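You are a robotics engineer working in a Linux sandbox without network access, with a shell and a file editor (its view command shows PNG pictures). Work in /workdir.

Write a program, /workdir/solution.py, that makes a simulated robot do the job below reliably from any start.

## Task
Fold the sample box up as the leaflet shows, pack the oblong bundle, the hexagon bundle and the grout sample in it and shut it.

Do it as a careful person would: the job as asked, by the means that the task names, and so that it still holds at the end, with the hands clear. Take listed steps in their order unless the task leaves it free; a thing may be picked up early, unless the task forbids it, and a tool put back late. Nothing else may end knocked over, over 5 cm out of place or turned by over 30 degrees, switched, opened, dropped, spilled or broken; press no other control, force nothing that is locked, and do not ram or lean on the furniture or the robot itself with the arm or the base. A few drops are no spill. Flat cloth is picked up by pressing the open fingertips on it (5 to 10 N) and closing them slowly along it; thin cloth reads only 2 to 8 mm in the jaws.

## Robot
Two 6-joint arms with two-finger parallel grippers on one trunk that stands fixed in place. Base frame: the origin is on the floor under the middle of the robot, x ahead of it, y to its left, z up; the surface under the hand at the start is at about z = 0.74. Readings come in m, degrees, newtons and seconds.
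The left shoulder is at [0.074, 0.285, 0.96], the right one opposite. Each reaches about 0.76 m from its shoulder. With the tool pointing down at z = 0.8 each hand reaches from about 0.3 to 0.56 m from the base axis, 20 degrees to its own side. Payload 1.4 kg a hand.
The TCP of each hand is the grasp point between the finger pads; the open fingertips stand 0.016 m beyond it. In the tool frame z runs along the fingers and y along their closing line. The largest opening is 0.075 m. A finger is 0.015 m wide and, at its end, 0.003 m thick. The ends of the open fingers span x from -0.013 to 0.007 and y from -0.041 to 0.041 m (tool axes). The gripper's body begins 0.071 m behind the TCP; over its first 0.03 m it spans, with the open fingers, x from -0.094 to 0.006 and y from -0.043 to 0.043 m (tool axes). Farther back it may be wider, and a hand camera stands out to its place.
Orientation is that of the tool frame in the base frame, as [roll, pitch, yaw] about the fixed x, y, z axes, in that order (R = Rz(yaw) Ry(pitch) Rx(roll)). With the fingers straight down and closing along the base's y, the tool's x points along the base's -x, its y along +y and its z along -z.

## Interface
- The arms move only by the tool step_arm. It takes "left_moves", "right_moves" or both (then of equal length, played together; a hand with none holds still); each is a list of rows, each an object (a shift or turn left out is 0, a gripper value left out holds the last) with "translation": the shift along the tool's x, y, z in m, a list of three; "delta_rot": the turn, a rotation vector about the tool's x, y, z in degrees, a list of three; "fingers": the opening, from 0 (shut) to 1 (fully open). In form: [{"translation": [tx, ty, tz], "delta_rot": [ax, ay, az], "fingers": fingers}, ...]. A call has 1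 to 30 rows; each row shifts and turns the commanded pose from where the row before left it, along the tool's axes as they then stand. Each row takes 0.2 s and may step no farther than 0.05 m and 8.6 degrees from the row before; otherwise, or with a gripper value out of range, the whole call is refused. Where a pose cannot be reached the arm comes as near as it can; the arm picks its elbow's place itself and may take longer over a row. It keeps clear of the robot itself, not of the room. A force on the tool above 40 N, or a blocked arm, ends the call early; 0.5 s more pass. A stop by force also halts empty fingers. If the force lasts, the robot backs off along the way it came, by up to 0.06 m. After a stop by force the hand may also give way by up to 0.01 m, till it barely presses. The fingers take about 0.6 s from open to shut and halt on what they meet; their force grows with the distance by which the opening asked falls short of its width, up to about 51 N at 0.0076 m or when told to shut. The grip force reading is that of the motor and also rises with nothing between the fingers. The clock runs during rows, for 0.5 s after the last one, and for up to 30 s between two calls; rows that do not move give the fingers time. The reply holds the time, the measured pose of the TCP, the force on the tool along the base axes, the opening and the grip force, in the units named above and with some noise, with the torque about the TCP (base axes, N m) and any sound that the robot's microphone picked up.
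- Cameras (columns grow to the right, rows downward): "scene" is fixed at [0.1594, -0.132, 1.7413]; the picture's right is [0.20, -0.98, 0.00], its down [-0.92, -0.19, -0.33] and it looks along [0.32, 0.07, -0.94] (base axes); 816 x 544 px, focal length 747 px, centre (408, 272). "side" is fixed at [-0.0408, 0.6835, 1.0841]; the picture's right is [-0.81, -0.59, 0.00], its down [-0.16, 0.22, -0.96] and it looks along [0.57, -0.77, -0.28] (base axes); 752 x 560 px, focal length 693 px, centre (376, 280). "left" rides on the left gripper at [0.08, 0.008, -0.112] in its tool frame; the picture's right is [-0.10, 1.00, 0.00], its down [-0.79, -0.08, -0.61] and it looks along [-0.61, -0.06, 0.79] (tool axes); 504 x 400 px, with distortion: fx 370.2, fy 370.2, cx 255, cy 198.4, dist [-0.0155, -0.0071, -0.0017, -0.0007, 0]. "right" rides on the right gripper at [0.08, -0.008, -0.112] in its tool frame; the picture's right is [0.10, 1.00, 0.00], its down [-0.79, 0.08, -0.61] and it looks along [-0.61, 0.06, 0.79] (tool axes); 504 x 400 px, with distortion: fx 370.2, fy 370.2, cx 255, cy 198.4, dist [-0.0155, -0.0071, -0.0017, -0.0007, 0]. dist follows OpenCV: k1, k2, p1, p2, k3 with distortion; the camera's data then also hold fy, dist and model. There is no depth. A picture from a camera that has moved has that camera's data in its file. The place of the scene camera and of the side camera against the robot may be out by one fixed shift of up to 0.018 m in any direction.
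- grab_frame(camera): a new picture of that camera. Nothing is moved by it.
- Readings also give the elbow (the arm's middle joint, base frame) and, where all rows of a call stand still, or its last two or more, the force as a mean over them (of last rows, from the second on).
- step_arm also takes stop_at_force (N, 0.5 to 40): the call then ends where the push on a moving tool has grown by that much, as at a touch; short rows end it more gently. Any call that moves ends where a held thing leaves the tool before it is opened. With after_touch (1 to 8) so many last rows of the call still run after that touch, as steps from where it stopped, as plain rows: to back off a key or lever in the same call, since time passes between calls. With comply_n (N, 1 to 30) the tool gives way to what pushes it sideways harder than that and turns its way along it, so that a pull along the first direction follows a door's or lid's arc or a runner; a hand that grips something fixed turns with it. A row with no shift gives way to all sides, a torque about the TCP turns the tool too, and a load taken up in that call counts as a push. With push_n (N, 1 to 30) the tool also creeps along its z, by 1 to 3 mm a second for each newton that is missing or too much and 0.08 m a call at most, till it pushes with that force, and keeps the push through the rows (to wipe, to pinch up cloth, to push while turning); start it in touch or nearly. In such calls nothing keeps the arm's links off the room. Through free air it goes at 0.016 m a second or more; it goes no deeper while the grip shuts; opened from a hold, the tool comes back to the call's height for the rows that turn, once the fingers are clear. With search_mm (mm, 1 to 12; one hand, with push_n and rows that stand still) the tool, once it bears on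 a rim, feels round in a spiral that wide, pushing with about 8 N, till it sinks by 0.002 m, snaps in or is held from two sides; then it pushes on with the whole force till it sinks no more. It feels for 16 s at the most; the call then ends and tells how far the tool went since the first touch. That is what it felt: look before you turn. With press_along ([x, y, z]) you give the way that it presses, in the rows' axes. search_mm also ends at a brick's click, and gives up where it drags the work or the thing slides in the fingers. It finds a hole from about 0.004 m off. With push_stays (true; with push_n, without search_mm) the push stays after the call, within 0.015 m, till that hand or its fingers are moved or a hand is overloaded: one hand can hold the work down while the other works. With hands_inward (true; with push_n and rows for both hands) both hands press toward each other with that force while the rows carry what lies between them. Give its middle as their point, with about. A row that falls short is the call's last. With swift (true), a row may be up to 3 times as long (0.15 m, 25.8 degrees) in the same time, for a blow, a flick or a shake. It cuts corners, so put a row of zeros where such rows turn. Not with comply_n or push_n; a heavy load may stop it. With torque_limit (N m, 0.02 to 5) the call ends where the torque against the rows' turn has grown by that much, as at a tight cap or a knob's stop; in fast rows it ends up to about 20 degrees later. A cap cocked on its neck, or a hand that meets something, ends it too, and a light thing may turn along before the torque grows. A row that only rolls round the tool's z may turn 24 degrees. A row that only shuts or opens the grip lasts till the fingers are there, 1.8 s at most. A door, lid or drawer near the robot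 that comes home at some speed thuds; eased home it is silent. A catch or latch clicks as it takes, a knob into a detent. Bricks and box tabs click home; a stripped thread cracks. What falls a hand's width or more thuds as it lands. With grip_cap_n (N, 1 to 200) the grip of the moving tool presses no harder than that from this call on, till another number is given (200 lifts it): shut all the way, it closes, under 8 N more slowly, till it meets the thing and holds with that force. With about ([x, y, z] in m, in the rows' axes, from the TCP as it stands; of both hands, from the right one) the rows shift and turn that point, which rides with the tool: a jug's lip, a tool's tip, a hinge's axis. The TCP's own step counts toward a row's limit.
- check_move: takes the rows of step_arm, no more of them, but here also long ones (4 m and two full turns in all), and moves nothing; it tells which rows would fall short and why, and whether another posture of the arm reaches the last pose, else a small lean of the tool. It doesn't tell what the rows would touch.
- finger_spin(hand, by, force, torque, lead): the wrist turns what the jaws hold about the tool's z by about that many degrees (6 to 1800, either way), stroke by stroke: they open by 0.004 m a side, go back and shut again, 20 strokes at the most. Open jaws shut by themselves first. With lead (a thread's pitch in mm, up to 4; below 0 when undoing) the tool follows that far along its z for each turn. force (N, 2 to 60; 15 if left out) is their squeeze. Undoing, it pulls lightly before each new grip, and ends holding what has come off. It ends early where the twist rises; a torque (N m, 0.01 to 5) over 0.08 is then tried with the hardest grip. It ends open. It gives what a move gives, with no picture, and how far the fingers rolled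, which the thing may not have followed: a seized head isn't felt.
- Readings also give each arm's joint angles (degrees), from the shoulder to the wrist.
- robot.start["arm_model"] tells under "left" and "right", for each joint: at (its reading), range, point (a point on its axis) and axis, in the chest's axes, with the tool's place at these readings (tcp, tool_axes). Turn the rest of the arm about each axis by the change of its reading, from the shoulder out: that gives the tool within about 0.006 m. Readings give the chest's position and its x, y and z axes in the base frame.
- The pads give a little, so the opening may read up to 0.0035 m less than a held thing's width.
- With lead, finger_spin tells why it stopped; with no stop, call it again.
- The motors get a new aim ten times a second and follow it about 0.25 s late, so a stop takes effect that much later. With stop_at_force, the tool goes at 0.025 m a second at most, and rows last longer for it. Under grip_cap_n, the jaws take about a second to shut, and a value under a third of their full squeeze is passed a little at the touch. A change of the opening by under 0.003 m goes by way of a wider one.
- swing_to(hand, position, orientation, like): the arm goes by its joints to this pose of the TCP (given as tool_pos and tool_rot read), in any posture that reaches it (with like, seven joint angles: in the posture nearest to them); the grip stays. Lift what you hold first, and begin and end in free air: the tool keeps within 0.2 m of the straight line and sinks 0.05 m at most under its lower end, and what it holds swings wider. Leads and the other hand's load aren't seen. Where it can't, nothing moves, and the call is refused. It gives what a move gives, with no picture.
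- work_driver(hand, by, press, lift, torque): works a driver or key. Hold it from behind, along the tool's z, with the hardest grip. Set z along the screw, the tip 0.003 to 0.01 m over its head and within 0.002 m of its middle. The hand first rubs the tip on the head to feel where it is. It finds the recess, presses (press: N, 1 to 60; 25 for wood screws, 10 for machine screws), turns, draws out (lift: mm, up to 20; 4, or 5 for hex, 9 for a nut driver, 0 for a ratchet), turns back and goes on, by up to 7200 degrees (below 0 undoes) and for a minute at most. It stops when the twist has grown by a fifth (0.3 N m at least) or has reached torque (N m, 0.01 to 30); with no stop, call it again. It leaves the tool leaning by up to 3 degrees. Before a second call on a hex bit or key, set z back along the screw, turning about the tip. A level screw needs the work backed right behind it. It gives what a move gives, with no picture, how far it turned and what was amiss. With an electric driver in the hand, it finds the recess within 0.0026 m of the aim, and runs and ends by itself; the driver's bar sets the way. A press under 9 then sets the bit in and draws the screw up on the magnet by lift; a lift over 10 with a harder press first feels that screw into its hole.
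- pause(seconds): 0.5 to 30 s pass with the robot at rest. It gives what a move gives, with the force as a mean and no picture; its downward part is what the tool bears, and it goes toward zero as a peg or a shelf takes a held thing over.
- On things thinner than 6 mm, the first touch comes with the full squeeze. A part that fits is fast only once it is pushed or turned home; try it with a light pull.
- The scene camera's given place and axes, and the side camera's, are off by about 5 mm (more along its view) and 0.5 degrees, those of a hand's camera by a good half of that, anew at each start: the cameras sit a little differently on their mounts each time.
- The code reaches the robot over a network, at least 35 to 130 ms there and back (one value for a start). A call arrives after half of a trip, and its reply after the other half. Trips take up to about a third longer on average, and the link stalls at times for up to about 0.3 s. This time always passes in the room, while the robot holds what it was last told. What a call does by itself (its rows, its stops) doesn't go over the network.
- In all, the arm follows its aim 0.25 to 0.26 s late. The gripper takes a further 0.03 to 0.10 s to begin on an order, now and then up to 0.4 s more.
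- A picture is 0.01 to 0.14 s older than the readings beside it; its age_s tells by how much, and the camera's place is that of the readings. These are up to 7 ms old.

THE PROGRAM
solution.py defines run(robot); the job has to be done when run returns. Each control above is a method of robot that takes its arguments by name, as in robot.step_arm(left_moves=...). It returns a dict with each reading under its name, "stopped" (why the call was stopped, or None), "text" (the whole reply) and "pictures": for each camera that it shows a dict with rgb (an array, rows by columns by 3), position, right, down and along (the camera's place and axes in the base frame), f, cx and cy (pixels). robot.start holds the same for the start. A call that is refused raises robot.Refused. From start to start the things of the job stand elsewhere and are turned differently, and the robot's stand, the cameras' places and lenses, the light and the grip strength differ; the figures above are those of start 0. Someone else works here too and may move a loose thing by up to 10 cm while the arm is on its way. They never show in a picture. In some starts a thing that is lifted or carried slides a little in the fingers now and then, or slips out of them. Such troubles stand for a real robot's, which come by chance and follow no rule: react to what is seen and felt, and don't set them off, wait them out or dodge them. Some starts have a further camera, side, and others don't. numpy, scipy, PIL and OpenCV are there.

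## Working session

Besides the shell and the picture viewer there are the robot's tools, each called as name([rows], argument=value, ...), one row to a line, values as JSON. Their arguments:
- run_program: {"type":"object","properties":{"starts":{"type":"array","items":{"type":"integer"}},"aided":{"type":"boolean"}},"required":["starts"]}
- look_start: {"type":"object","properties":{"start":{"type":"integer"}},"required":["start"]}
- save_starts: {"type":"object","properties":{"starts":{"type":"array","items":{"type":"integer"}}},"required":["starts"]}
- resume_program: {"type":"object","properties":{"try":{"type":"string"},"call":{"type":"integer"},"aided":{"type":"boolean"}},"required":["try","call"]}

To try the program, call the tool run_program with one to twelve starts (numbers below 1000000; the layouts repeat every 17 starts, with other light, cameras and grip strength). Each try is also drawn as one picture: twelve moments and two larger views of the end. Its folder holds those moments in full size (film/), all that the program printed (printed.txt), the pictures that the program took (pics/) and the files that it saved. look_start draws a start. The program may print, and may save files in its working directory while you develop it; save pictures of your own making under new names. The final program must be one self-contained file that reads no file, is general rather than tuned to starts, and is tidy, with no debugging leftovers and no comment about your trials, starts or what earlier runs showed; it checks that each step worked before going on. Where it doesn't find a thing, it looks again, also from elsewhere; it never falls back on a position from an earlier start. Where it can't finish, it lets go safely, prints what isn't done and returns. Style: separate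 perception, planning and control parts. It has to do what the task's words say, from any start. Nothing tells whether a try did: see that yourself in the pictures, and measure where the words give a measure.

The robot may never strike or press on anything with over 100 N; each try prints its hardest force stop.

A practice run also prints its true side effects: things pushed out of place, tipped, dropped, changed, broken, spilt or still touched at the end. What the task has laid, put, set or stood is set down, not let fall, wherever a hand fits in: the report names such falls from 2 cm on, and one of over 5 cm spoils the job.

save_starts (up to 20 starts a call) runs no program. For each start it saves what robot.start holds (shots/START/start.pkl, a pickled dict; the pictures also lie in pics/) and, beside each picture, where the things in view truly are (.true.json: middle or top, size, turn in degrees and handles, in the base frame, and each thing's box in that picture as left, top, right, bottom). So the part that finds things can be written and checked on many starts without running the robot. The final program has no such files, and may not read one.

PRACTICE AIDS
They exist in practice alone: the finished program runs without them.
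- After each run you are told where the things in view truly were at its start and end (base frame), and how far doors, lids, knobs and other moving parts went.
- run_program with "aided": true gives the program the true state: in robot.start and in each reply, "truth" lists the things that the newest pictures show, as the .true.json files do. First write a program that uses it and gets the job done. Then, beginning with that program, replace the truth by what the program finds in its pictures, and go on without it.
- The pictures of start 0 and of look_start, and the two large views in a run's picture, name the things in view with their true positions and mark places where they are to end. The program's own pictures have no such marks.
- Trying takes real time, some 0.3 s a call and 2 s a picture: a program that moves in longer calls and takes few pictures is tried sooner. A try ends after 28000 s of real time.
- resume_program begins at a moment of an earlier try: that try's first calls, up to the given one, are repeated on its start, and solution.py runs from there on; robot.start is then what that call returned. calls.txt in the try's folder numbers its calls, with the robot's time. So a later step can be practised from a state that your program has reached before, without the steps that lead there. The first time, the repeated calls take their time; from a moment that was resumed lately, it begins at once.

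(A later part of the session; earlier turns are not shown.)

```bash
cd /workdir; cat dev/see.py
```

```text
# ----------------------------------------------------------------------------- perception

TABLE = 0.74


class View:
    """One picture with its camera's data. 'tint' is log(red/blue): high on card, low on the table."""

    def __init__(self, name, picture, joints=None, cast=(0.0, 1.0)):
        self.name, self.joints, self.rgb = name, joints, picture["rgb"]
        axes = np.array([picture[k] for k in ("right", "down", "along")], float).T
        self.given = pose(Rot.from_matrix(axes).as_matrix(), picture["position"])
        self.f, self.centre = picture["f"], np.array([picture["cx"], picture["cy"]]) - 0.5
        self.focal = np.array([self.f, picture.get("fy", self.f)])
        self.dist = np.array(picture.get("dist", np.zeros(5)), float)
        self.size = np.array(self.rgb.shape[1::-1])
        smooth = cv2.GaussianBlur(self.rgb.astype(np.float32), (0, 0), 0.7)
        self.warmth = smooth[..., 0] - smooth[..., 2]
        self.tint = np.float32((np.log(smooth[..., 0] + 12) - np.log(smooth[..., 2] + 12) - cast[0]) * cast[1])
        self.light = np.log(smooth.mean(2) + 12)
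        self.green = np.log(smooth[..., 1] + 12) - np.log(smooth[..., 0] + 12) / 2 - np.log(smooth[..., 2] + 12) / 2
        self.card = cv2.morphologyEx(np.uint8(self.tint > 0.2), cv2.MORPH_CLOSE, np.ones((5, 5))) > 0
        self.lines, self.table = self.find_lines(), (self.tint < -0.15) & ~self.card
        self.kind, self.arms = np.float32(self.card) - self.table, np.zeros_like(self.card)

    def leave_out(self, camera, arms, things):
        """Given what may stand before the box, 'kind' is 1 on card, -1 where the box is surely not, and else 0."""
        arms, things = self.covered(camera, arms), self.covered(camera, things)
        self.arms = arms
        blue = ~self.card & ~things & (self.tint < -0.28)
        self.table = blue & ~arms
        self.kind = np.float32(self.card) - (blue & (self.light > 4.2) | ~self.card & ~things & ~arms & ((self.light > 4.0) | (self.tint < -0.15)))

    def covered(self, camera, balls):
        pixels, depth = self.project(camera, balls[:, :3])
        mask = np.zeros(self.card.shape, np.uint8)
        for centre, far, radius in zip(pixels, depth, balls[:, 3]):
            if far > 0.02:
                cv2.circle(mask, tuple(centre.astype(int).tolist()), int(self.f * (1.2 * radius + 0.006 * far) / far) + 2, 1, -1)
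        return cv2.morphologyEx(mask, cv2.MORPH_CLOSE, np.ones((17, 17))) > 0

    def find_lines(self):
        """How sharply the card's brightness changes: high along cut edges and where one panel stands before another."""
        red, inner = np.log(self.rgb[..., 0] + np.float32(25)), cv2.erode(np.float32(self.card), np.ones((3, 3)))
        blur = lambda image, by: cv2.GaussianBlur(image * inner, (0, 0), by) / (cv2.GaussianBlur(inner, (0, 0), by) + 1e-3)
        size = 1.0 if self.name in HANDS else 0.7
        return blur(np.abs(blur(red, 0.7 * size) - blur(red, 2.2 * size)), 1.6 * size) * inner

    def cast(self):
        """The camera's colour cast and its loss of colour, from the tints of card and table, and how many pixels tell so."""
        lit, casts = self.tint[self.light > 4.3], np.arange(-0.4, 0.45, 0.05)
        near = lambda tint: lit[np.abs(lit - tint) < 0.12]
        support = [min(len(near(cast + 0.39)), len(near(cast - 0.39))) for cast in casts]
        if max(support) < 800:
            return 0, (0.0, 1.0)
        card, table = (np.median(near(np.median(near(casts[np.argmax(support)] + tint)))) for tint in (0.39, -0.39))
        return max(support), ((card + table) / 2, np.clip(0.8 / (card - table), 0.95, 1.2))

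    def project(self, camera, points):
        local = (np.asarray(points, float) - camera[:3, 3]) @ camera[:3, :3]
        xy = np.clip(local[..., :2] / np.maximum(local[..., 2:], 1e-3), -1.5, 1.5)
        x, y = xy[..., 0], xy[..., 1]
        k1, k2, p1, p2, k3 = self.dist
        r = x * x + y * y
        gain = 1 + r * (k1 + r * (k2 + r * k3))
        bent = np.stack([x * gain + 2 * p1 * x * y + p2 * (r + 2 * x * x),
                         y * gain + p1 * (r + 2 * y * y) + 2 * p2 * x * y], -1)
        return bent * self.focal + self.centre, local[..., 2]

    def rays(self, camera, pixels):
        K = np.array([[self.focal[0], 0, self.centre[0]], [0, self.focal[1], self.centre[1]], [0, 0, 1]])
        xy = cv2.undistortPoints(np.asarray(pixels, float).reshape(-1, 1, 2), K, self.dist).reshape(-1, 2)
        return np.column_stack([xy, np.ones(len(xy))]) @ camera[:3, :3].T

    def holds(self, pixels, border=3):
        return ((pixels > border) & (pixels < self.size - 1 - border)).all(-1)

    @staticmethod
    def sample(image, pixels, outside=np.nan):
        pixels = np.asarray(pixels, np.float32)
        return cv2.remap(image, pixels[..., 0], pixels[..., 1], cv2.INTER_LINEAR,
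                         borderMode=cv2.BORDER_CONSTANT, borderValue=outside)


class Edges:
    """Points along all the edges of the blank's panels."""

    def __init__(self, spacing=0.004):
        self.names = list(PANELS)
        rings = [(i, PANELS[n][3]) for i, n in enumerate(self.names)] + [(0, s[::-1]) for s in SLOTS]
        rows = []
        for panel, ring in rings:
            for a, b in zip(ring, np.roll(ring, -1, 0)):
                count = int(np.linalg.norm(b - a) / spacing)
                t = unit(b - a + 1e-12)
                rows += [(panel, *(a + (b - a) * (i + 0.5) / count), t[1], -t[0]) for i in range(count)]
        rows = np.array(rows)
        self.panel, self.point, self.out = rows[:, 0].astype(int), rows[:, 1:3], rows[:, 3:5]
        self.hulls = []
        for name in self.names:
            hull = cv2.convexHull(np.float32(PANELS[name][3]))[:, 0].astype(float)
            normal = unit(np.roll(hull, -1, 0) - hull)[:, ::-1] * [1, -1]
            self.hulls.append((normal, (normal * hull).sum(1)))
        beyond = self.point + 0.0007 * self.out
        self.free = ~np.any([self.inside(i, beyond) & (self.panel != i) for i in range(len(self.names))], 0)
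        self.corners = [np.vstack([at_height(PANELS[name][3], z) for z in (0, CARD)]) for name in self.names]
        self.carried_by = {}
        for crease in CREASES:
            family = {crease}
            for name, (parent, *_) in PANELS.items():
                if parent in family:
                    family.add(name)
            self.carried_by[crease] = np.array([n in family for n in self.names])

    def inside(self, panel, points, margin=0.0):
        normal, offset = self.hulls[panel]
        return (normal @ points.reshape(-1, 2).T - offset[:, None]).max(0).reshape(points.shape[:-1]) < margin

    def first_hits(self, frames, eye, targets, skip, faces=(0.0, CARD)):
        """For rays from the eye through the targets: the first panel met (or -1) and at what share of the way."""
        share, which = np.full(targets.shape[:-1], np.inf), np.full(targets.shape[:-1], -1)
        for i, frame in enumerate(frames):
            e, d = (eye - frame[..., None, :3, 3]) @ frame[..., :3, :3], (targets - eye) @ frame[..., :3, :3]
            for z in faces:
                s = (z - e[..., 2]) / np.where(np.abs(d[..., 2]) < 1e-9, 1e-9, d[..., 2])
                hit = (s > 0) & (s < share) & (skip != i) & self.inside(i, e[..., :2] + s[..., None] * d[..., :2])
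                share[hit], which[hit] = s[hit], i
        return which, share

    def family(self, creases):
        """Which panels these creases carry."""
        return np.any([np.zeros(len(self.names), bool)] + [self.carried_by[crease] for crease in creases], 0)


EDGES = Edges()


class Belief:
    """Gaussian estimate (mm, degrees) of the box's place, its creases and the errors of arms and cameras."""

    PLAY = np.array([0.4, 0.3, 0.5, 0.7, 0.9, 0.7])

    def __init__(self, arms, mounts):
        self.arms, self.mounts, self.locked = arms, mounts, set()
        spreads = {"box": [300, 300, 90]}
        spreads.update({crease: [0.2] for crease in CREASES})
        spreads.update({camera: [12, 12, 12, 0.6, 0.6, 0.6] for camera in ("scene", "side")})
        for hand in HANDS:
            spreads.update({hand + " offset": [1.5, 2, 2, 3.5, 3.5, 4], hand + " play": self.PLAY,
                            hand + " mount": [1.7, 1.7, 1.7, 0.3, 0.3, 0.3]})
        self.part, count = {}, 0
        for name, spread in spreads.items():
            self.part[name] = slice(count, count + len(spread))
            count += len(spread)
        self.mean = np.zeros(count)
        self.cov = np.diag(np.concatenate(list(spreads.values())) ** 2.0)
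        for hand in HANDS:
            along = np.r_[3.6 * mounts[hand][:3, 2], 0, 0, 0]
            self.cov[self.part[hand + " mount"], self.part[hand + " mount"]] += np.outer(along, along)

    def get(self, name, x=None):
        return (self.mean if x is None else x)[..., self.part[name]]

    def spread(self, name):
        return np.sqrt(np.diag(self.cov)[self.part[name]])

    def reset(self, name, value, spread):
        s = self.part[name]
        self.mean[s], self.cov[s, :], self.cov[:, s] = value, 0, 0
        self.cov[s, s] = np.diag(np.broadcast_to(spread, s.stop - s.start) ** 2.0)

    def loosen(self, name, spread):
        s = self.part[name]
        self.cov[s, s] += np.diag(np.broadcast_to(spread, s.stop - s.start) ** 2.0)

    def arm_moved(self, hand, kept):
        s = self.part[hand + " play"]
        self.mean[s] *= kept
        self.cov[s, :] *= kept
        self.cov[:, s] *= kept
        self.loosen(hand + " play", self.PLAY * np.sqrt(1 - kept ** 2))

    def box(self, x=None):
        place = self.get("box", x)
        return shifted(hinged("floor", place[..., 2]), place * [0.001, 0.001, 0] + TABLE * Z)

    def angle(self, crease):
        return float(self.get(crease)[0])

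    def angles(self):
        return {crease: self.angle(crease) for crease in CREASES}

    def shape(self):
        """The panels' corners in the box frame."""
        return [apply(frame, ring) for frame, ring in zip(panel_frames(self.angles()).values(), EDGES.corners)]

    def springy(self):
        """The creases that have been bent and are not locked."""
        return [crease for crease in CREASES if abs(self.angle(crease)) > 1 and crease not in self.locked]

    def unsure(self, spread):
        return [crease for crease in CREASES if self.spread(crease) > spread]

    def frames(self, x=None):
        """The panels' frames in the base frame, for one estimate or many."""
        angles = {crease: self.get(crease, x)[..., 0] for crease in CREASES}
        return np.array(list(panel_frames(angles, self.box(x)).values()))

    def joint_error(self, hand, x=None):
        return self.get(hand + " offset", x) + self.get(hand + " play", x)

    def camera(self, view, x=None):
        if view.name not in HANDS:
            fix = self.get(view.name, x)
            return pose(cv2.Rodrigues(np.radians(fix[3:]))[0] @ view.given[:3, :3], view.given[:3, 3] + fix[:3] / 1000)
        return self.arms[view.name].forward(view.joints + self.joint_error(view.name, x)) @ self.mount(view.name, x)

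    def mount(self, hand, x=None):
        fix, given = self.get(hand + " mount", x), self.mounts[hand]
        return pose(cv2.Rodrigues(np.radians(fix[3:]))[0] @ given[:3, :3], given[:3, 3] + fix[:3] / 1000)

    def slopes(self, view, x, points, pulls, panels):
        """How each residual changes with the estimate, given how it changes ('pulls') as its point moves."""
        J = np.zeros((len(points), len(x)))
        moment = np.cross(points, pulls)

        def spin(origin, axes):
            return np.radians(moment @ axes.T + pulls @ np.cross(origin, axes).T)

        if panels is not None:
            frames = self.frames(x)
            hinges = np.array([[[*point, CARD / 2, 1], [*axis, 0]] @ frame[:3].T for frame, (_, point, axis, _) in zip(frames, PANELS.values())])
            turning = spin(hinges[:, 0], hinges[:, 1])
            J[:, self.part["box"]] = np.column_stack([pulls[:, :2] / 1000, turning[:, 0]])
            for k, crease in enumerate(CREASES, 1):
                J[:, self.part[crease].start] = turning[:, k] * EDGES.carried_by[crease][panels]
        eye = self.camera(view, x)[:3, 3]
        if view.name in HANDS:
            arm, joints = self.arms[view.name], view.joints + self.joint_error(view.name, x)
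            J[:, self.part[view.name + " offset"]] = J[:, self.part[view.name + " play"]] = -spin(*arm.axes(joints))
            axes = arm.forward(joints)[:3, :3].T
            J[:, self.part[view.name + " mount"]] = -np.column_stack([pulls @ axes.T / 1000, spin(eye, axes)])
        else:
            J[:, self.part[view.name]] = -np.column_stack([pulls / 1000, spin(eye, np.eye(3))])
        return J

    def solve(self, x, J, residual, weight):
        """One Gauss-Newton step from x against the prior; gives the new estimate and its covariance."""
        prior = np.linalg.inv(self.cov)
        cov = np.linalg.inv(prior + (J.T * weight) @ J)
        return x - cov @ (prior @ (x - self.mean) + J.T @ (weight * residual)), (cov + cov.T) / 2

    def surprise(self, x):
        return float((x - self.mean) @ np.linalg.solve(self.cov, x - self.mean))


class Outline:
    """The edges of these panels that a view should show, for one estimate: rims against the table, lines on card."""

    def __init__(self, belief, view, x, panels):
        camera, frames = belief.camera(view, x), belief.frames(x)
        eye, F = camera[:3, 3], frames[EDGES.panel]
        local = np.einsum("nji,nj->ni", F[:, :3, :3], eye - F[:, :3, 3])
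        cut_seen = ((local[:, :2] - EDGES.point) * EDGES.out).sum(1) > 0
        height = np.where(cut_seen == (local[:, 2] > CARD / 2), 0.0, CARD)
        carry = lambda v: np.einsum("nij,nj->ni", F[:, :3, :3], v)
        points = carry(at_height(EDGES.point, height)) + F[:, :3, 3]
        along = carry(at_height(EDGES.out[:, ::-1] * [-1, 1], 0))
        across = unit(np.cross(along, points - eye))
        middle = carry(at_height(EDGES.point - 0.002 * EDGES.out, CARD / 2)) + F[:, :3, 3]
        across *= np.sign(((points - middle) * across).sum(1))[:, None]
        pixels, depth = view.project(camera, points)
        step = view.project(camera, points + 0.001 * along)[0] - pixels
        keep = view.holds(pixels, -30) & (depth > 0.03) & (np.linalg.norm(step, axis=1) > 0.3 * view.f * 0.001 / depth)
        index = np.flatnonzero(keep & panels[EDGES.panel])
        beside = np.maximum([[0.0003], [0.0025], [0.008]], [[0], [3], [7]] * depth[index] / view.f)
        behind, share = EDGES.first_hits(frames, eye, points[index] + beside[..., None] * across[index], EDGES.panel[index])
        rim, line = behind[1] < 0, (behind[1] >= 0) & EDGES.free[index] & (points[index, 2] > TABLE + 0.012)
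        shown = (share[0] > 1 - 0.002 / depth[index]) & (rim | line)
        index, self.rim, self.line = index[shown], rim[shown], line[shown]
        self.bare = self.rim & (behind[2, shown] < 0) & (EDGES.panel[index] > 0)
        self.points, self.pixels, self.panel = points[index], pixels[index], EDGES.panel[index]
        self.scale = view.f * 0.001 / depth[index]
        normal = unit(step[index][:, ::-1] * [1, -1])
        moved = view.project(camera, self.points + 0.001 * across[index])[0] - self.pixels
        self.normal = normal * np.sign((moved * normal).sum(1))[:, None]
        self.pulls = across[index] * np.abs((moved * normal).sum(1))[:, None] * 1000
        self.band = np.abs((F[index, :3, 2] * self.pulls).sum(1)) * CARD * cut_seen[index]
        self.weight = np.minimum(1, np.linalg.norm(step[index], axis=1) * 0.8)


def find_edges(view, outline, reach):
    """Along each edge point's normal, the offset (px) to the nearest step from card to ground, or to the nearest line."""
    s = np.arange(-reach - 3, reach + 3.01, 0.5)
    across = outline.pixels[:, None] + outline.normal[:, None] * (s - (outline.band * outline.line / 2)[:, None])[..., None]
    warmth, kind, lines = (view.sample(image, across) for image in (view.warmth, view.kind, view.lines))
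    drop = np.where((kind[:, :-12] > 0.5) & (kind[:, 12:] < -0.5), warmth[:, 5:-7] - warmth[:, 7:-5], 0)
    ridge = np.where((lines[:, :-12] > 0) & (lines[:, 12:] > 0), 100 * lines[:, 6:-6], 0)
    return best_peaks(np.nan_to_num(drop * outline.rim[:, None] + ridge * outline.line[:, None]), s[6:-6], reach, 3.5)


def best_peaks(strength, s, reach, least):
    peak = np.zeros(strength.shape, bool)
    peak[:, 1:-1] = (strength[:, 1:-1] >= strength[:, :-2]) & (strength[:, 1:-1] > strength[:, 2:])
    score = strength * (peak & (strength > least) & (np.abs(s) <= reach)) * np.exp(-(s / reach) ** 2)
    i, k = np.arange(len(score)), np.clip(score.argmax(1), 1, len(s) - 2)
    a, b, c = strength[i, k - 1], strength[i, k], strength[i, k + 1]
    offset = s[k] + np.clip((a - c) / np.minimum(a - 2 * b + c, -1e-6), -1, 1) * (s[1] - s[0]) / 2
    return offset, score[i, k] > 0


def refine(belief, view, x, panels, reaches=(13, 7, 4, 3)):
    """Pull the box's edges onto the picture's, searching ever nearer.
    Gives the estimate, its covariance, and how many edge points the picture bears out and belies."""
    for reach in reaches:
        outline = Outline(belief, view, x, panels)
        if len(outline.points) < 5:
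            return x, belief.cov, 0.0, 0.0
        J = belief.slopes(view, x, outline.points, outline.pulls, outline.panel)
        offset, found = find_edges(view, outline, reach)
        noise = (1.2 + 0.5 * outline.scale + 0.25 * reach) * (1 + outline.line * (0.6 + reach / 10))
        left, weight = offset, found * outline.weight / noise ** 2
        for width in (0.6 * reach, 0.3 * reach, 0.2 * reach)[:2 if reach > 15 else 3]:
            new, cov = belief.solve(x, J, -offset, weight / (1 + (left / np.maximum(width, 0.7 + outline.line)) ** 2))
            left = offset - J @ (new - x)
        x = new
    margin = (2.5 + outline.scale)[:, None, None] * [[-1], [1]] * outline.normal[:, None]
    inner, outer = view.sample(view.kind, outline.pixels[:, None] + margin, 0).T
    borne = found * (np.abs(left) < 1.0 + outline.line) / (1 + outline.line)
    belied = outline.bare & ~found & (inner * outer > 0.5)
    return x, cov, float(borne @ outline.weight), float(belied @ outline.weight)


def rough_guesses(belief, view, panels, trials=1000):
    """Estimates drawn from the belief under which the box's outline best parts card from table."""
    outline = Outline(belief, view, belief.mean, panels)
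    rim = np.flatnonzero(outline.rim)
    if len(rim) < 10:
        return []
    rim = rim[::max(1, len(rim) // 150)]
    points, camera = outline.points[rim], belief.camera(view)
    depth = (points - camera[:3, 3]) @ camera[:3, 2]
    flow = []
    for k in (0, 1):
        slope = (outline.pixels[rim, k] - view.centre[k]) / view.f
        pulls = view.f * (camera[:3, k] - slope[:, None] * camera[:3, 2]) / depth[:, None]
        flow.append(belief.slopes(view, belief.mean, points, pulls, outline.panel[rim]))
    root = np.linalg.cholesky(belief.cov)
    flow = (np.stack(flow, 1) @ root).reshape(-1, len(root))
    unrest = np.sqrt((flow ** 2).sum() / len(rim))
    if unrest < 4:
        return []
    random, guesses = np.random.default_rng(0), np.zeros((1, len(root)))
    for shrink in (1.0, 0.4, 0.15):
        gap = max(2.0, 0.3 * unrest * shrink)
        blurred = cv2.GaussianBlur(view.kind, (0, 0), min(gap / 2, 5))
        draws = guesses[random.integers(len(guesses), size=trials)] + shrink * random.normal(size=(trials, len(root)))
        pixels = outline.pixels[rim] + (draws @ flow.T).reshape(trials, -1, 2)
        inner, outer = (view.sample(blurred, pixels + s * gap * outline.normal[rim], 0) for s in (-1, 1))
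        guesses = draws[np.argsort(-np.minimum(inner, -outer).clip(0).sum(1))[:12]]
    apart = np.abs((guesses - guesses[0]) @ flow.T).mean(1) > 4
    return list(belief.mean + np.vstack([guesses[:1], guesses[apart][:1]]) @ root.T)


def fit_box(belief, view, unsure=(), least=12):
    """Update the belief from one view, leaving out what the unsure creases carry.
    Tells how many edge points the picture bears out and belies."""
    panels, merit = ~EDGES.family(unsure), lambda fit: fit[2] - 0.7 * fit[3] - 0.5 * belief.surprise(fit[0])
    fits = [refine(belief, view, belief.mean, panels)]
    if fits[0][3] > 0.05 * fits[0][2] or fits[0][2] < 100:
        fits.append(refine(belief, view, belief.mean, panels, (36, 22, 13, 7, 4, 3)))
        fits += [refine(belief, view, x, panels) for x in rough_guesses(belief, view, panels)]
    best = max(fits, key=merit)
    if merit(best) > least:
        belief.mean, belief.cov = best[:2]
    return best[2:]


def fit_fingers(belief, view, width):
    """Find where a hand's camera truly sits from the outline of its open fingers."""
    hand, part = view.name, belief.part[view.name + " mount"]
    share = (np.arange(24)[:, None, None] + 0.5) / 24
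    points = (FINGER[:-1] + share * np.diff(FINGER, axis=0))[:, [0, 1, 3, 4]].reshape(-1, 3) + [0, width / 2, 0]
    along = np.tile(unit(np.diff(FINGER, axis=0))[[0, 1, 3, 4]], (24, 1))
    points, along = (np.vstack([v, v * [1, -1, 1]]) for v in (points, along))
    mirror = np.repeat([-1, 1], len(points) // 2)[:, None]
    brightness = np.exp(1.5 * view.light)

    def match(x):
        for reach in (10, 5, 2.5, 2.5):
            mount = belief.mount(hand, x)
            pixels = view.project(mount, points)[0]
            normal = mirror * unit(view.project(mount, points + 0.001 * along)[0] - pixels)[:, ::-1] * [1, -1]
            s = np.arange(-reach - 2, reach + 2.01, 0.5)
            line = view.sample(brightness, pixels[:, None] + normal[:, None] * s[:, None], 0)
            rise = (line[:, 2:] - line[:, :-2]) / (line.max(1, keepdims=True) + 200)
            offset, found = best_peaks(rise, s[1:-1], reach, 0.08)
            J = np.zeros((len(points), len(x)))
            for k in range(part.start, part.stop):
                nudged = belief.mount(hand, x + 0.01 * (np.arange(len(x)) == k))
                J[:, k] = ((view.project(nudged, points)[0] - pixels) * normal).sum(1) / 0.01
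            left = offset
            for _ in range(3):
                new, cov = belief.solve(x, J, -offset, found / (1 + (3 * left / reach) ** 2))
                left = offset - J @ (new - x)
            x = new
        return np.mean(found & (np.abs(left) < 0.7)), x, cov

    starts = np.tile(belief.mean, (9, 1))
    starts[:, part.start:part.start + 2] += [(a, b) for a in (0, -4, 4) for b in (0, -4, 4)]
    support, x, cov = max(map(match, starts), key=lambda fit: fit[0])
    if support > 0.6:
        belief.mean, belief.cov = x, cov
    return support
```

```bash
cd /workdir; sed -n 1,94p dev/track.py; cat dev/place.py; python3 -m pyflakes --version; python3 -m black --version; python3 -m ruff --version; python3 -m autopep8 --version; python3 --version
```

```text
# ----------------------------------------------------------------------------- perception: keeping track of the box

class Evidence:
    """What a view says about the box's shape: where it shows card, where something else, and where lines."""

    def __init__(self, belief, view):
        self.view, self.shrink = view, 2
        self.kind, self.table = (cv2.resize(np.float32(image), None, fx=1 / self.shrink, fy=1 / self.shrink, interpolation=cv2.INTER_AREA)
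                                 for image in (view.kind, view.table))
        self.lines = cv2.GaussianBlur(np.clip(view.lines / 0.035 - 0.8, -0.5, 1) * (view.lines > 0), (0, 0), 1.2)
        scale = view.f * 0.001 / np.linalg.norm(belief.camera(view)[:3, 3] - belief.box()[:3, 3])
        self.area = (self.shrink / scale) ** 2

    def masks(self, camera, frames, moving):
        """The box's silhouette for each of many sets of frames, between which only some panels differ."""
        corners = [self.view.project(camera, ring @ frame[:, :3, :3].transpose(0, 2, 1) + frame[:, None, :3, 3])
                   for ring, frame in zip(EDGES.corners, frames)]
        corners = [(np.int32(16 * ((pixels + 0.5) / self.shrink - 0.5)), depth.max(1) > 0.03) for pixels, depth in corners]

        def draw(mask, panels, k):
            for pixels, ahead in (corners[i] for i in np.flatnonzero(panels)):
                if ahead[k]:
                    cv2.fillConvexPoly(mask, cv2.convexHull(pixels[k]), 1, shift=4)
            return mask

        still = draw(np.zeros(self.kind.shape, np.uint8), ~moving, 0)
        return (draw(still.copy(), moving, k) for k in range(frames.shape[1]))

    def misfit(self, belief):
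        """The area (square mm) in which the box is expected and something else is seen."""
        mask, = self.masks(belief.camera(self.view), belief.frames(belief.mean[None]), EDGES.family(()))
        return self.area * (cv2.erode(mask, np.ones((3, 3))) * self.table).sum()

    def scores(self, camera, frames, moving, lines=True):
        """How well each of many shapes fits, roughly as log odds."""
        scores = np.array([cv2.mean(self.kind, mask)[0] * cv2.countNonZero(mask) for mask in self.masks(camera, frames, moving)])
        scores *= self.area / 130
        if lines:
            index = np.flatnonzero(EDGES.free & moving[EDGES.panel])[::2]
            F = frames[EDGES.panel[index]]
            points = (F[..., :3, :] @ np.column_stack([at_height(EDGES.point[index], CARD / 2), np.ones(len(index))])[:, None, :, None])
            points = points[..., 0].transpose(1, 0, 2)
            pixels, depth = self.view.project(camera, points)
            found = self.view.sample(self.lines, pixels, 0) * (depth > 0.03) * (points[..., 2] > TABLE + 0.009)
            some = np.abs(found).max(0) > 0
            share = EDGES.first_hits(frames, camera[:3, 3], points[:, some], EDGES.panel[index][some], (CARD / 2,))[1]
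            scores += 0.5 * (found[:, some] * (share > 0.99)).sum(1)
        return scores


def doubt(off, spread):
    """Log odds against being so far off what was expected; surprises do happen."""
    return 2.5 * np.log1p((off / spread) ** 2 / 4)


def scan_creases(belief, sights, creases):
    """Turn these creases, one at a time and with their neighbours, to where the box fits all views best."""
    cameras, x = [belief.camera(sight.view) for sight in sights], belief.mean.copy()
    at = {crease: belief.part[crease].start for crease in creases}
    index, spreads = list(at.values()), {}
    prior = np.sqrt(np.diag(belief.cov))[index]
    ways = [{crease: 1} for crease in creases] + [{PANELS[c][0]: k, c: -1} for c in creases if c in CHAINED and PANELS[c][0] in creases for k in (0.25, 0.5)]
    for round_ in range(3):
        before = x.copy()
        for way in ways:
            lead, size = max(way, key=lambda name: abs(way[name])), 1.2 if {"back", "lid"} & set(way) else 2.5
            reach = np.arange(1, 9) * size
            steps = np.r_[0, reach, -reach] if round_ or len(way) > 1 else np.r_[0, reach, -reach, np.arange(-60, 150, 1.6 * size) - x[at[lead]]]
            trials = np.tile(x, (len(steps), 1))
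            for name, share in way.items():
                trials[:, at[name]] += share * steps
            frames = belief.frames(trials)
            scores = sum(sight.scores(camera, frames, EDGES.family(way)) for sight, camera in zip(sights, cameras))
            scores -= doubt((trials - belief.mean)[:, index], prior).sum(1) + 1e3 * ~possible(belief, trials, frames)
            x = trials[scores.argmax()]
            if len(way) == 1:
                odds = np.exp(scores - scores.max())
                spreads[lead] = np.sqrt(odds @ (steps - steps[scores.argmax()]) ** 2 / odds.sum())
        if np.abs(x - before).max() < 2:
            break
    for crease, old in zip(creases, prior):
        if spreads[crease] < 0.6 * min(old, 11) or abs(x[at[crease]] - belief.angle(crease)) > old:
            belief.reset(crease, x[at[crease]], max(spreads[crease], SURE))


def possible(belief, trials, frames):
    """Which shapes keep above the table."""
    heights = [(ring @ frame[:, 2, :3].T + frame[:, 2, 3]).min(0) for ring, frame in zip(EDGES.corners, frames)]
    low = np.min(heights, 0)
    return low > min(low[0], TABLE) - 0.004




# ----------------------------------------------------------------------------- perception: patterns on level planes

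LEAFLET = (0.193, 0.42, 0.265)


def rectangle(x0, x1, y0, y1):
    return np.array([(x0, y0), (x1, y0), (x1, y1), (x0, y1)], float)


def oblong(length, width):
    return rectangle(-length / 2, length / 2, -width / 2, width / 2)


def disc(radius, corners=24):
    return radius * np.array([turn(Z, 360 * k / corners)[:2, 0] for k in range(corners)])


def level_grid(low, high, cell, height=TABLE):
    """Points on a level plane; rows follow y, columns x."""
    return np.stack(np.broadcast_arrays(*np.meshgrid(*(np.arange(a, b, cell) for a, b in zip(low, high))), height), -1)


GRID = level_grid((0, -0.7), (1.0, 0.8), 0.005)


def top_view(belief, view, grid, *images):
    """The images laid onto a grid; what the camera doesn't see is not a number."""
    pixels, depth = view.project(belief.camera(view), grid)
    return [np.where(depth > 0.02, view.sample(image, pixels), np.nan) for image in images]


def best_fit(layers, grid, yaws, allowed=True):
    """Lay patterns of weighted outlines over their maps, at every place and turn; gives the best score and its pose."""
    cell, best = grid[0, 1, 0] - grid[0, 0, 0], (-np.inf, None)
    half = int(max(np.linalg.norm(ring, axis=1).max() for _, rings in layers for ring, _ in rings) / cell) + 2
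    padded = [np.pad(np.float32(kind), half) for kind, _ in layers]
    for yaw in yaws:
        score, most = 0, 0
        for kind, (_, rings) in zip(padded, layers):
            pattern = np.zeros((2 * half + 1,) * 2, np.float32)
            for ring, weight in rings:
                cv2.fillPoly(pattern, [np.int32(16 * (ring @ turn(Z, yaw)[:2, :2].T / cell + half))], weight, shift=4)
            score, most = score + cv2.matchTemplate(kind, pattern, cv2.TM_CCORR), most + np.abs(pattern).sum()
        score = np.where(allowed, score / most, -1)
        at = np.unravel_index(score.argmax(), score.shape)
        best = max(best, (score[at], pose(turn(Z, yaw), grid[at])), key=lambda fit: fit[0])
    return best


def find_blank(belief, view):
    """Search the whole table for the flat blank; gives the share of it that was seen, and its pose."""
    tint, = top_view(belief, view, GRID, view.tint)
    rings = [ring for *_, ring in PANELS.values()]
    around = [(cv2.convexHull(np.float32(ring[:, None] + disc(0.022, 8)).reshape(-1, 2))[:, 0], -1) for ring in rings]
    return best_fit([(1.0 * (tint > 0.25) - (tint < -0.15), around + [(ring, 1) for ring in rings])], GRID, range(-180, 180, 3))


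def find_site(belief, views):
    """The table's pose and size, and the pose of the leaflet (x from its front foot to the back), or None."""
    blue, pale = np.zeros((2, *GRID.shape[:2]), bool)
    for view in views:
        tint, light, arms = top_view(belief, view, GRID, view.tint, view.light, np.float32(view.arms))
        blue |= (tint < -0.27) & (light > 4.0)
        pale |= (tint > -0.16) & (light > 4.3) & (arms < 0.5)
    local = apply(inv(belief.box()), GRID.reshape(-1, 3))[:, :2]
    blank = np.any([EDGES.inside(i, local, 0.008) for i in range(len(PANELS))], 0).reshape(blue.shape)
    blue = cv2.morphologyEx(np.uint8(blue), cv2.MORPH_OPEN, np.ones((3, 3))) > 0
    labels = cv2.connectedComponents(cv2.dilate(np.uint8(blue | blank), np.ones((5, 5))))[1]
    patches = GRID[blue & (np.bincount(labels.ravel())[labels] > 800)]
    blue &= labels == labels[blank][0]
    half = LEAFLET[1] / 2
    rings = [(rectangle(-0.03, 0.06, -half - 0.05, half + 0.05), 1), (rectangle(0, 0.06, -half, half), -1)]
    near = np.linalg.norm(GRID - belief.box()[:3, 3], axis=2) < 0.42
    score, leaflet = best_fit([(np.where(blue | blank, 1, -1.0 * pale), rings)], GRID, range(-80, 81, 2), near)
    rim = GRID[blue & (cv2.erode(np.uint8(blue), np.ones((3, 3))) == 0)]
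    return fit_table(rim, patches, rotvec(leaflet[:3, :3])[2]), (leaflet if score > 0.6 else None)


def fit_table(rim, patches, facing):
    """The rectangle around this rim, lengthened over the patches in line with it: its corner's pose and its size."""

    def fit(yaw):
        points = (rim @ turn(Z, yaw))[:, :2]
        low, high = np.percentile(points, (1, 99), axis=0)
        support = np.exp(-(np.abs(points[:, [0, 0, 1]] - [low[0], high[0], low[1]]).min(1) / 0.007) ** 2).sum()
        return support, pose(turn(Z, yaw), turn(Z, yaw) @ [high[0], low[1], TABLE]), high - low

    _, corner, (width, length) = max(map(fit, facing + np.arange(-44, 45)), key=lambda found: found[0])
    across, along, _ = apply(inv(corner), patches).T
    return corner, np.array([width, max(length, np.percentile(along[np.abs(across + width / 2) < width / 2], 97))])


# What each thing's top shows: for each colour, outlines where it is (+) and where it is not (-).
TOPS = {"oblong bundle": {"green": [(oblong(0.114, 0.063), -0.5), (oblong(0.102, 0.051), 1), (oblong(0.023, 0.063), 0)],
                          "white": [(oblong(0.04, 0.048), -1), (oblong(0.022, 0.051), 1)]},
        "hexagon bundle": {"white": [(oblong(0.055, 0.075), -0.4), (oblong(0.046, 0.051), -1), (oblong(0.029, 0.051), 1)],
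                           "slate": [(disc(0.028, 6), 1), (oblong(0.032, 0.06), 0)]},
        "grout sample": {"cobalt": [(disc(0.031), -0.5), (disc(0.0245), 1), (oblong(0.035, 0.017), 0)],
                         "white": [(disc(0.0245), -0.5), (oblong(0.034, 0.016), 1)]}}

PLAINLY_SEEN = {"oblong bundle": 0.5, "hexagon bundle": 0.72, "grout sample": 0.55}


def colour_maps(belief, view, grid):
    """For each colour: 1 where the grid shows it, -1 where it shows another, 0 where it is dark or unseen."""
    tint, light, green = top_view(belief, view, grid, view.tint, view.light, view.green)
    slate = (view.tint < -0.25) & (view.tint > -0.6) & (view.light > 4.0)
    bright = (np.median(view.light[slate]) if slate.sum() > 500 else 4.7) + 0.2
    letters = np.ones((int(0.004 / (grid[0, 1, 0] - grid[0, 0, 0])) // 2 * 2 + 1,) * 2)
    white = cv2.morphologyEx(np.uint8((light > bright) & (np.abs(tint) < 0.22) & (green < 0.12)), cv2.MORPH_CLOSE, letters) > 0
    masks = {"white": white, "green": green > 0.22, "cobalt": tint < -0.52,
             "slate": (tint < -0.17) & (tint > -0.7) & (green < 0.15) & ~white}
    maps = {colour: np.where(mask, 1, -1.0 * (light > 3.9)) for colour, mask in masks.items()}
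    return {**maps, "slate": maps["slate"] - 2 * masks["green"] - (tint > 0.22) * (light > 3.9)}


def find_thing(belief, view, name, around, reach):
    """How well a thing's top is seen with its middle level with a place and within reach of it, and its pose."""
    height, found, yaws = ITEMS[name][2], around, np.arange(0, 180, 10)
    for cell, span in ((0.002, reach), (0.0007, 0.006)):
        grid = level_grid(found[:2] - span - 0.065, found[:2] + span + 0.065, cell, around[2] + height / 2)
        maps = colour_maps(belief, view, grid)
        score, frame = best_fit([(maps[colour], rings) for colour, rings in TOPS[name].items()], grid, yaws,
                                np.abs(grid - found)[..., :2].max(2) < span)
        found, yaws = frame[:3, 3], rotvec(frame[:3, :3])[2] + np.arange(-8, 9, 2)
    return score, shifted(frame, -height / 2 * Z)
Python 3.13.15
python3.13: No module named pyflakes
python3.13: No module named black
python3.13: No module named ruff
python3.13: No module named autopep8
```

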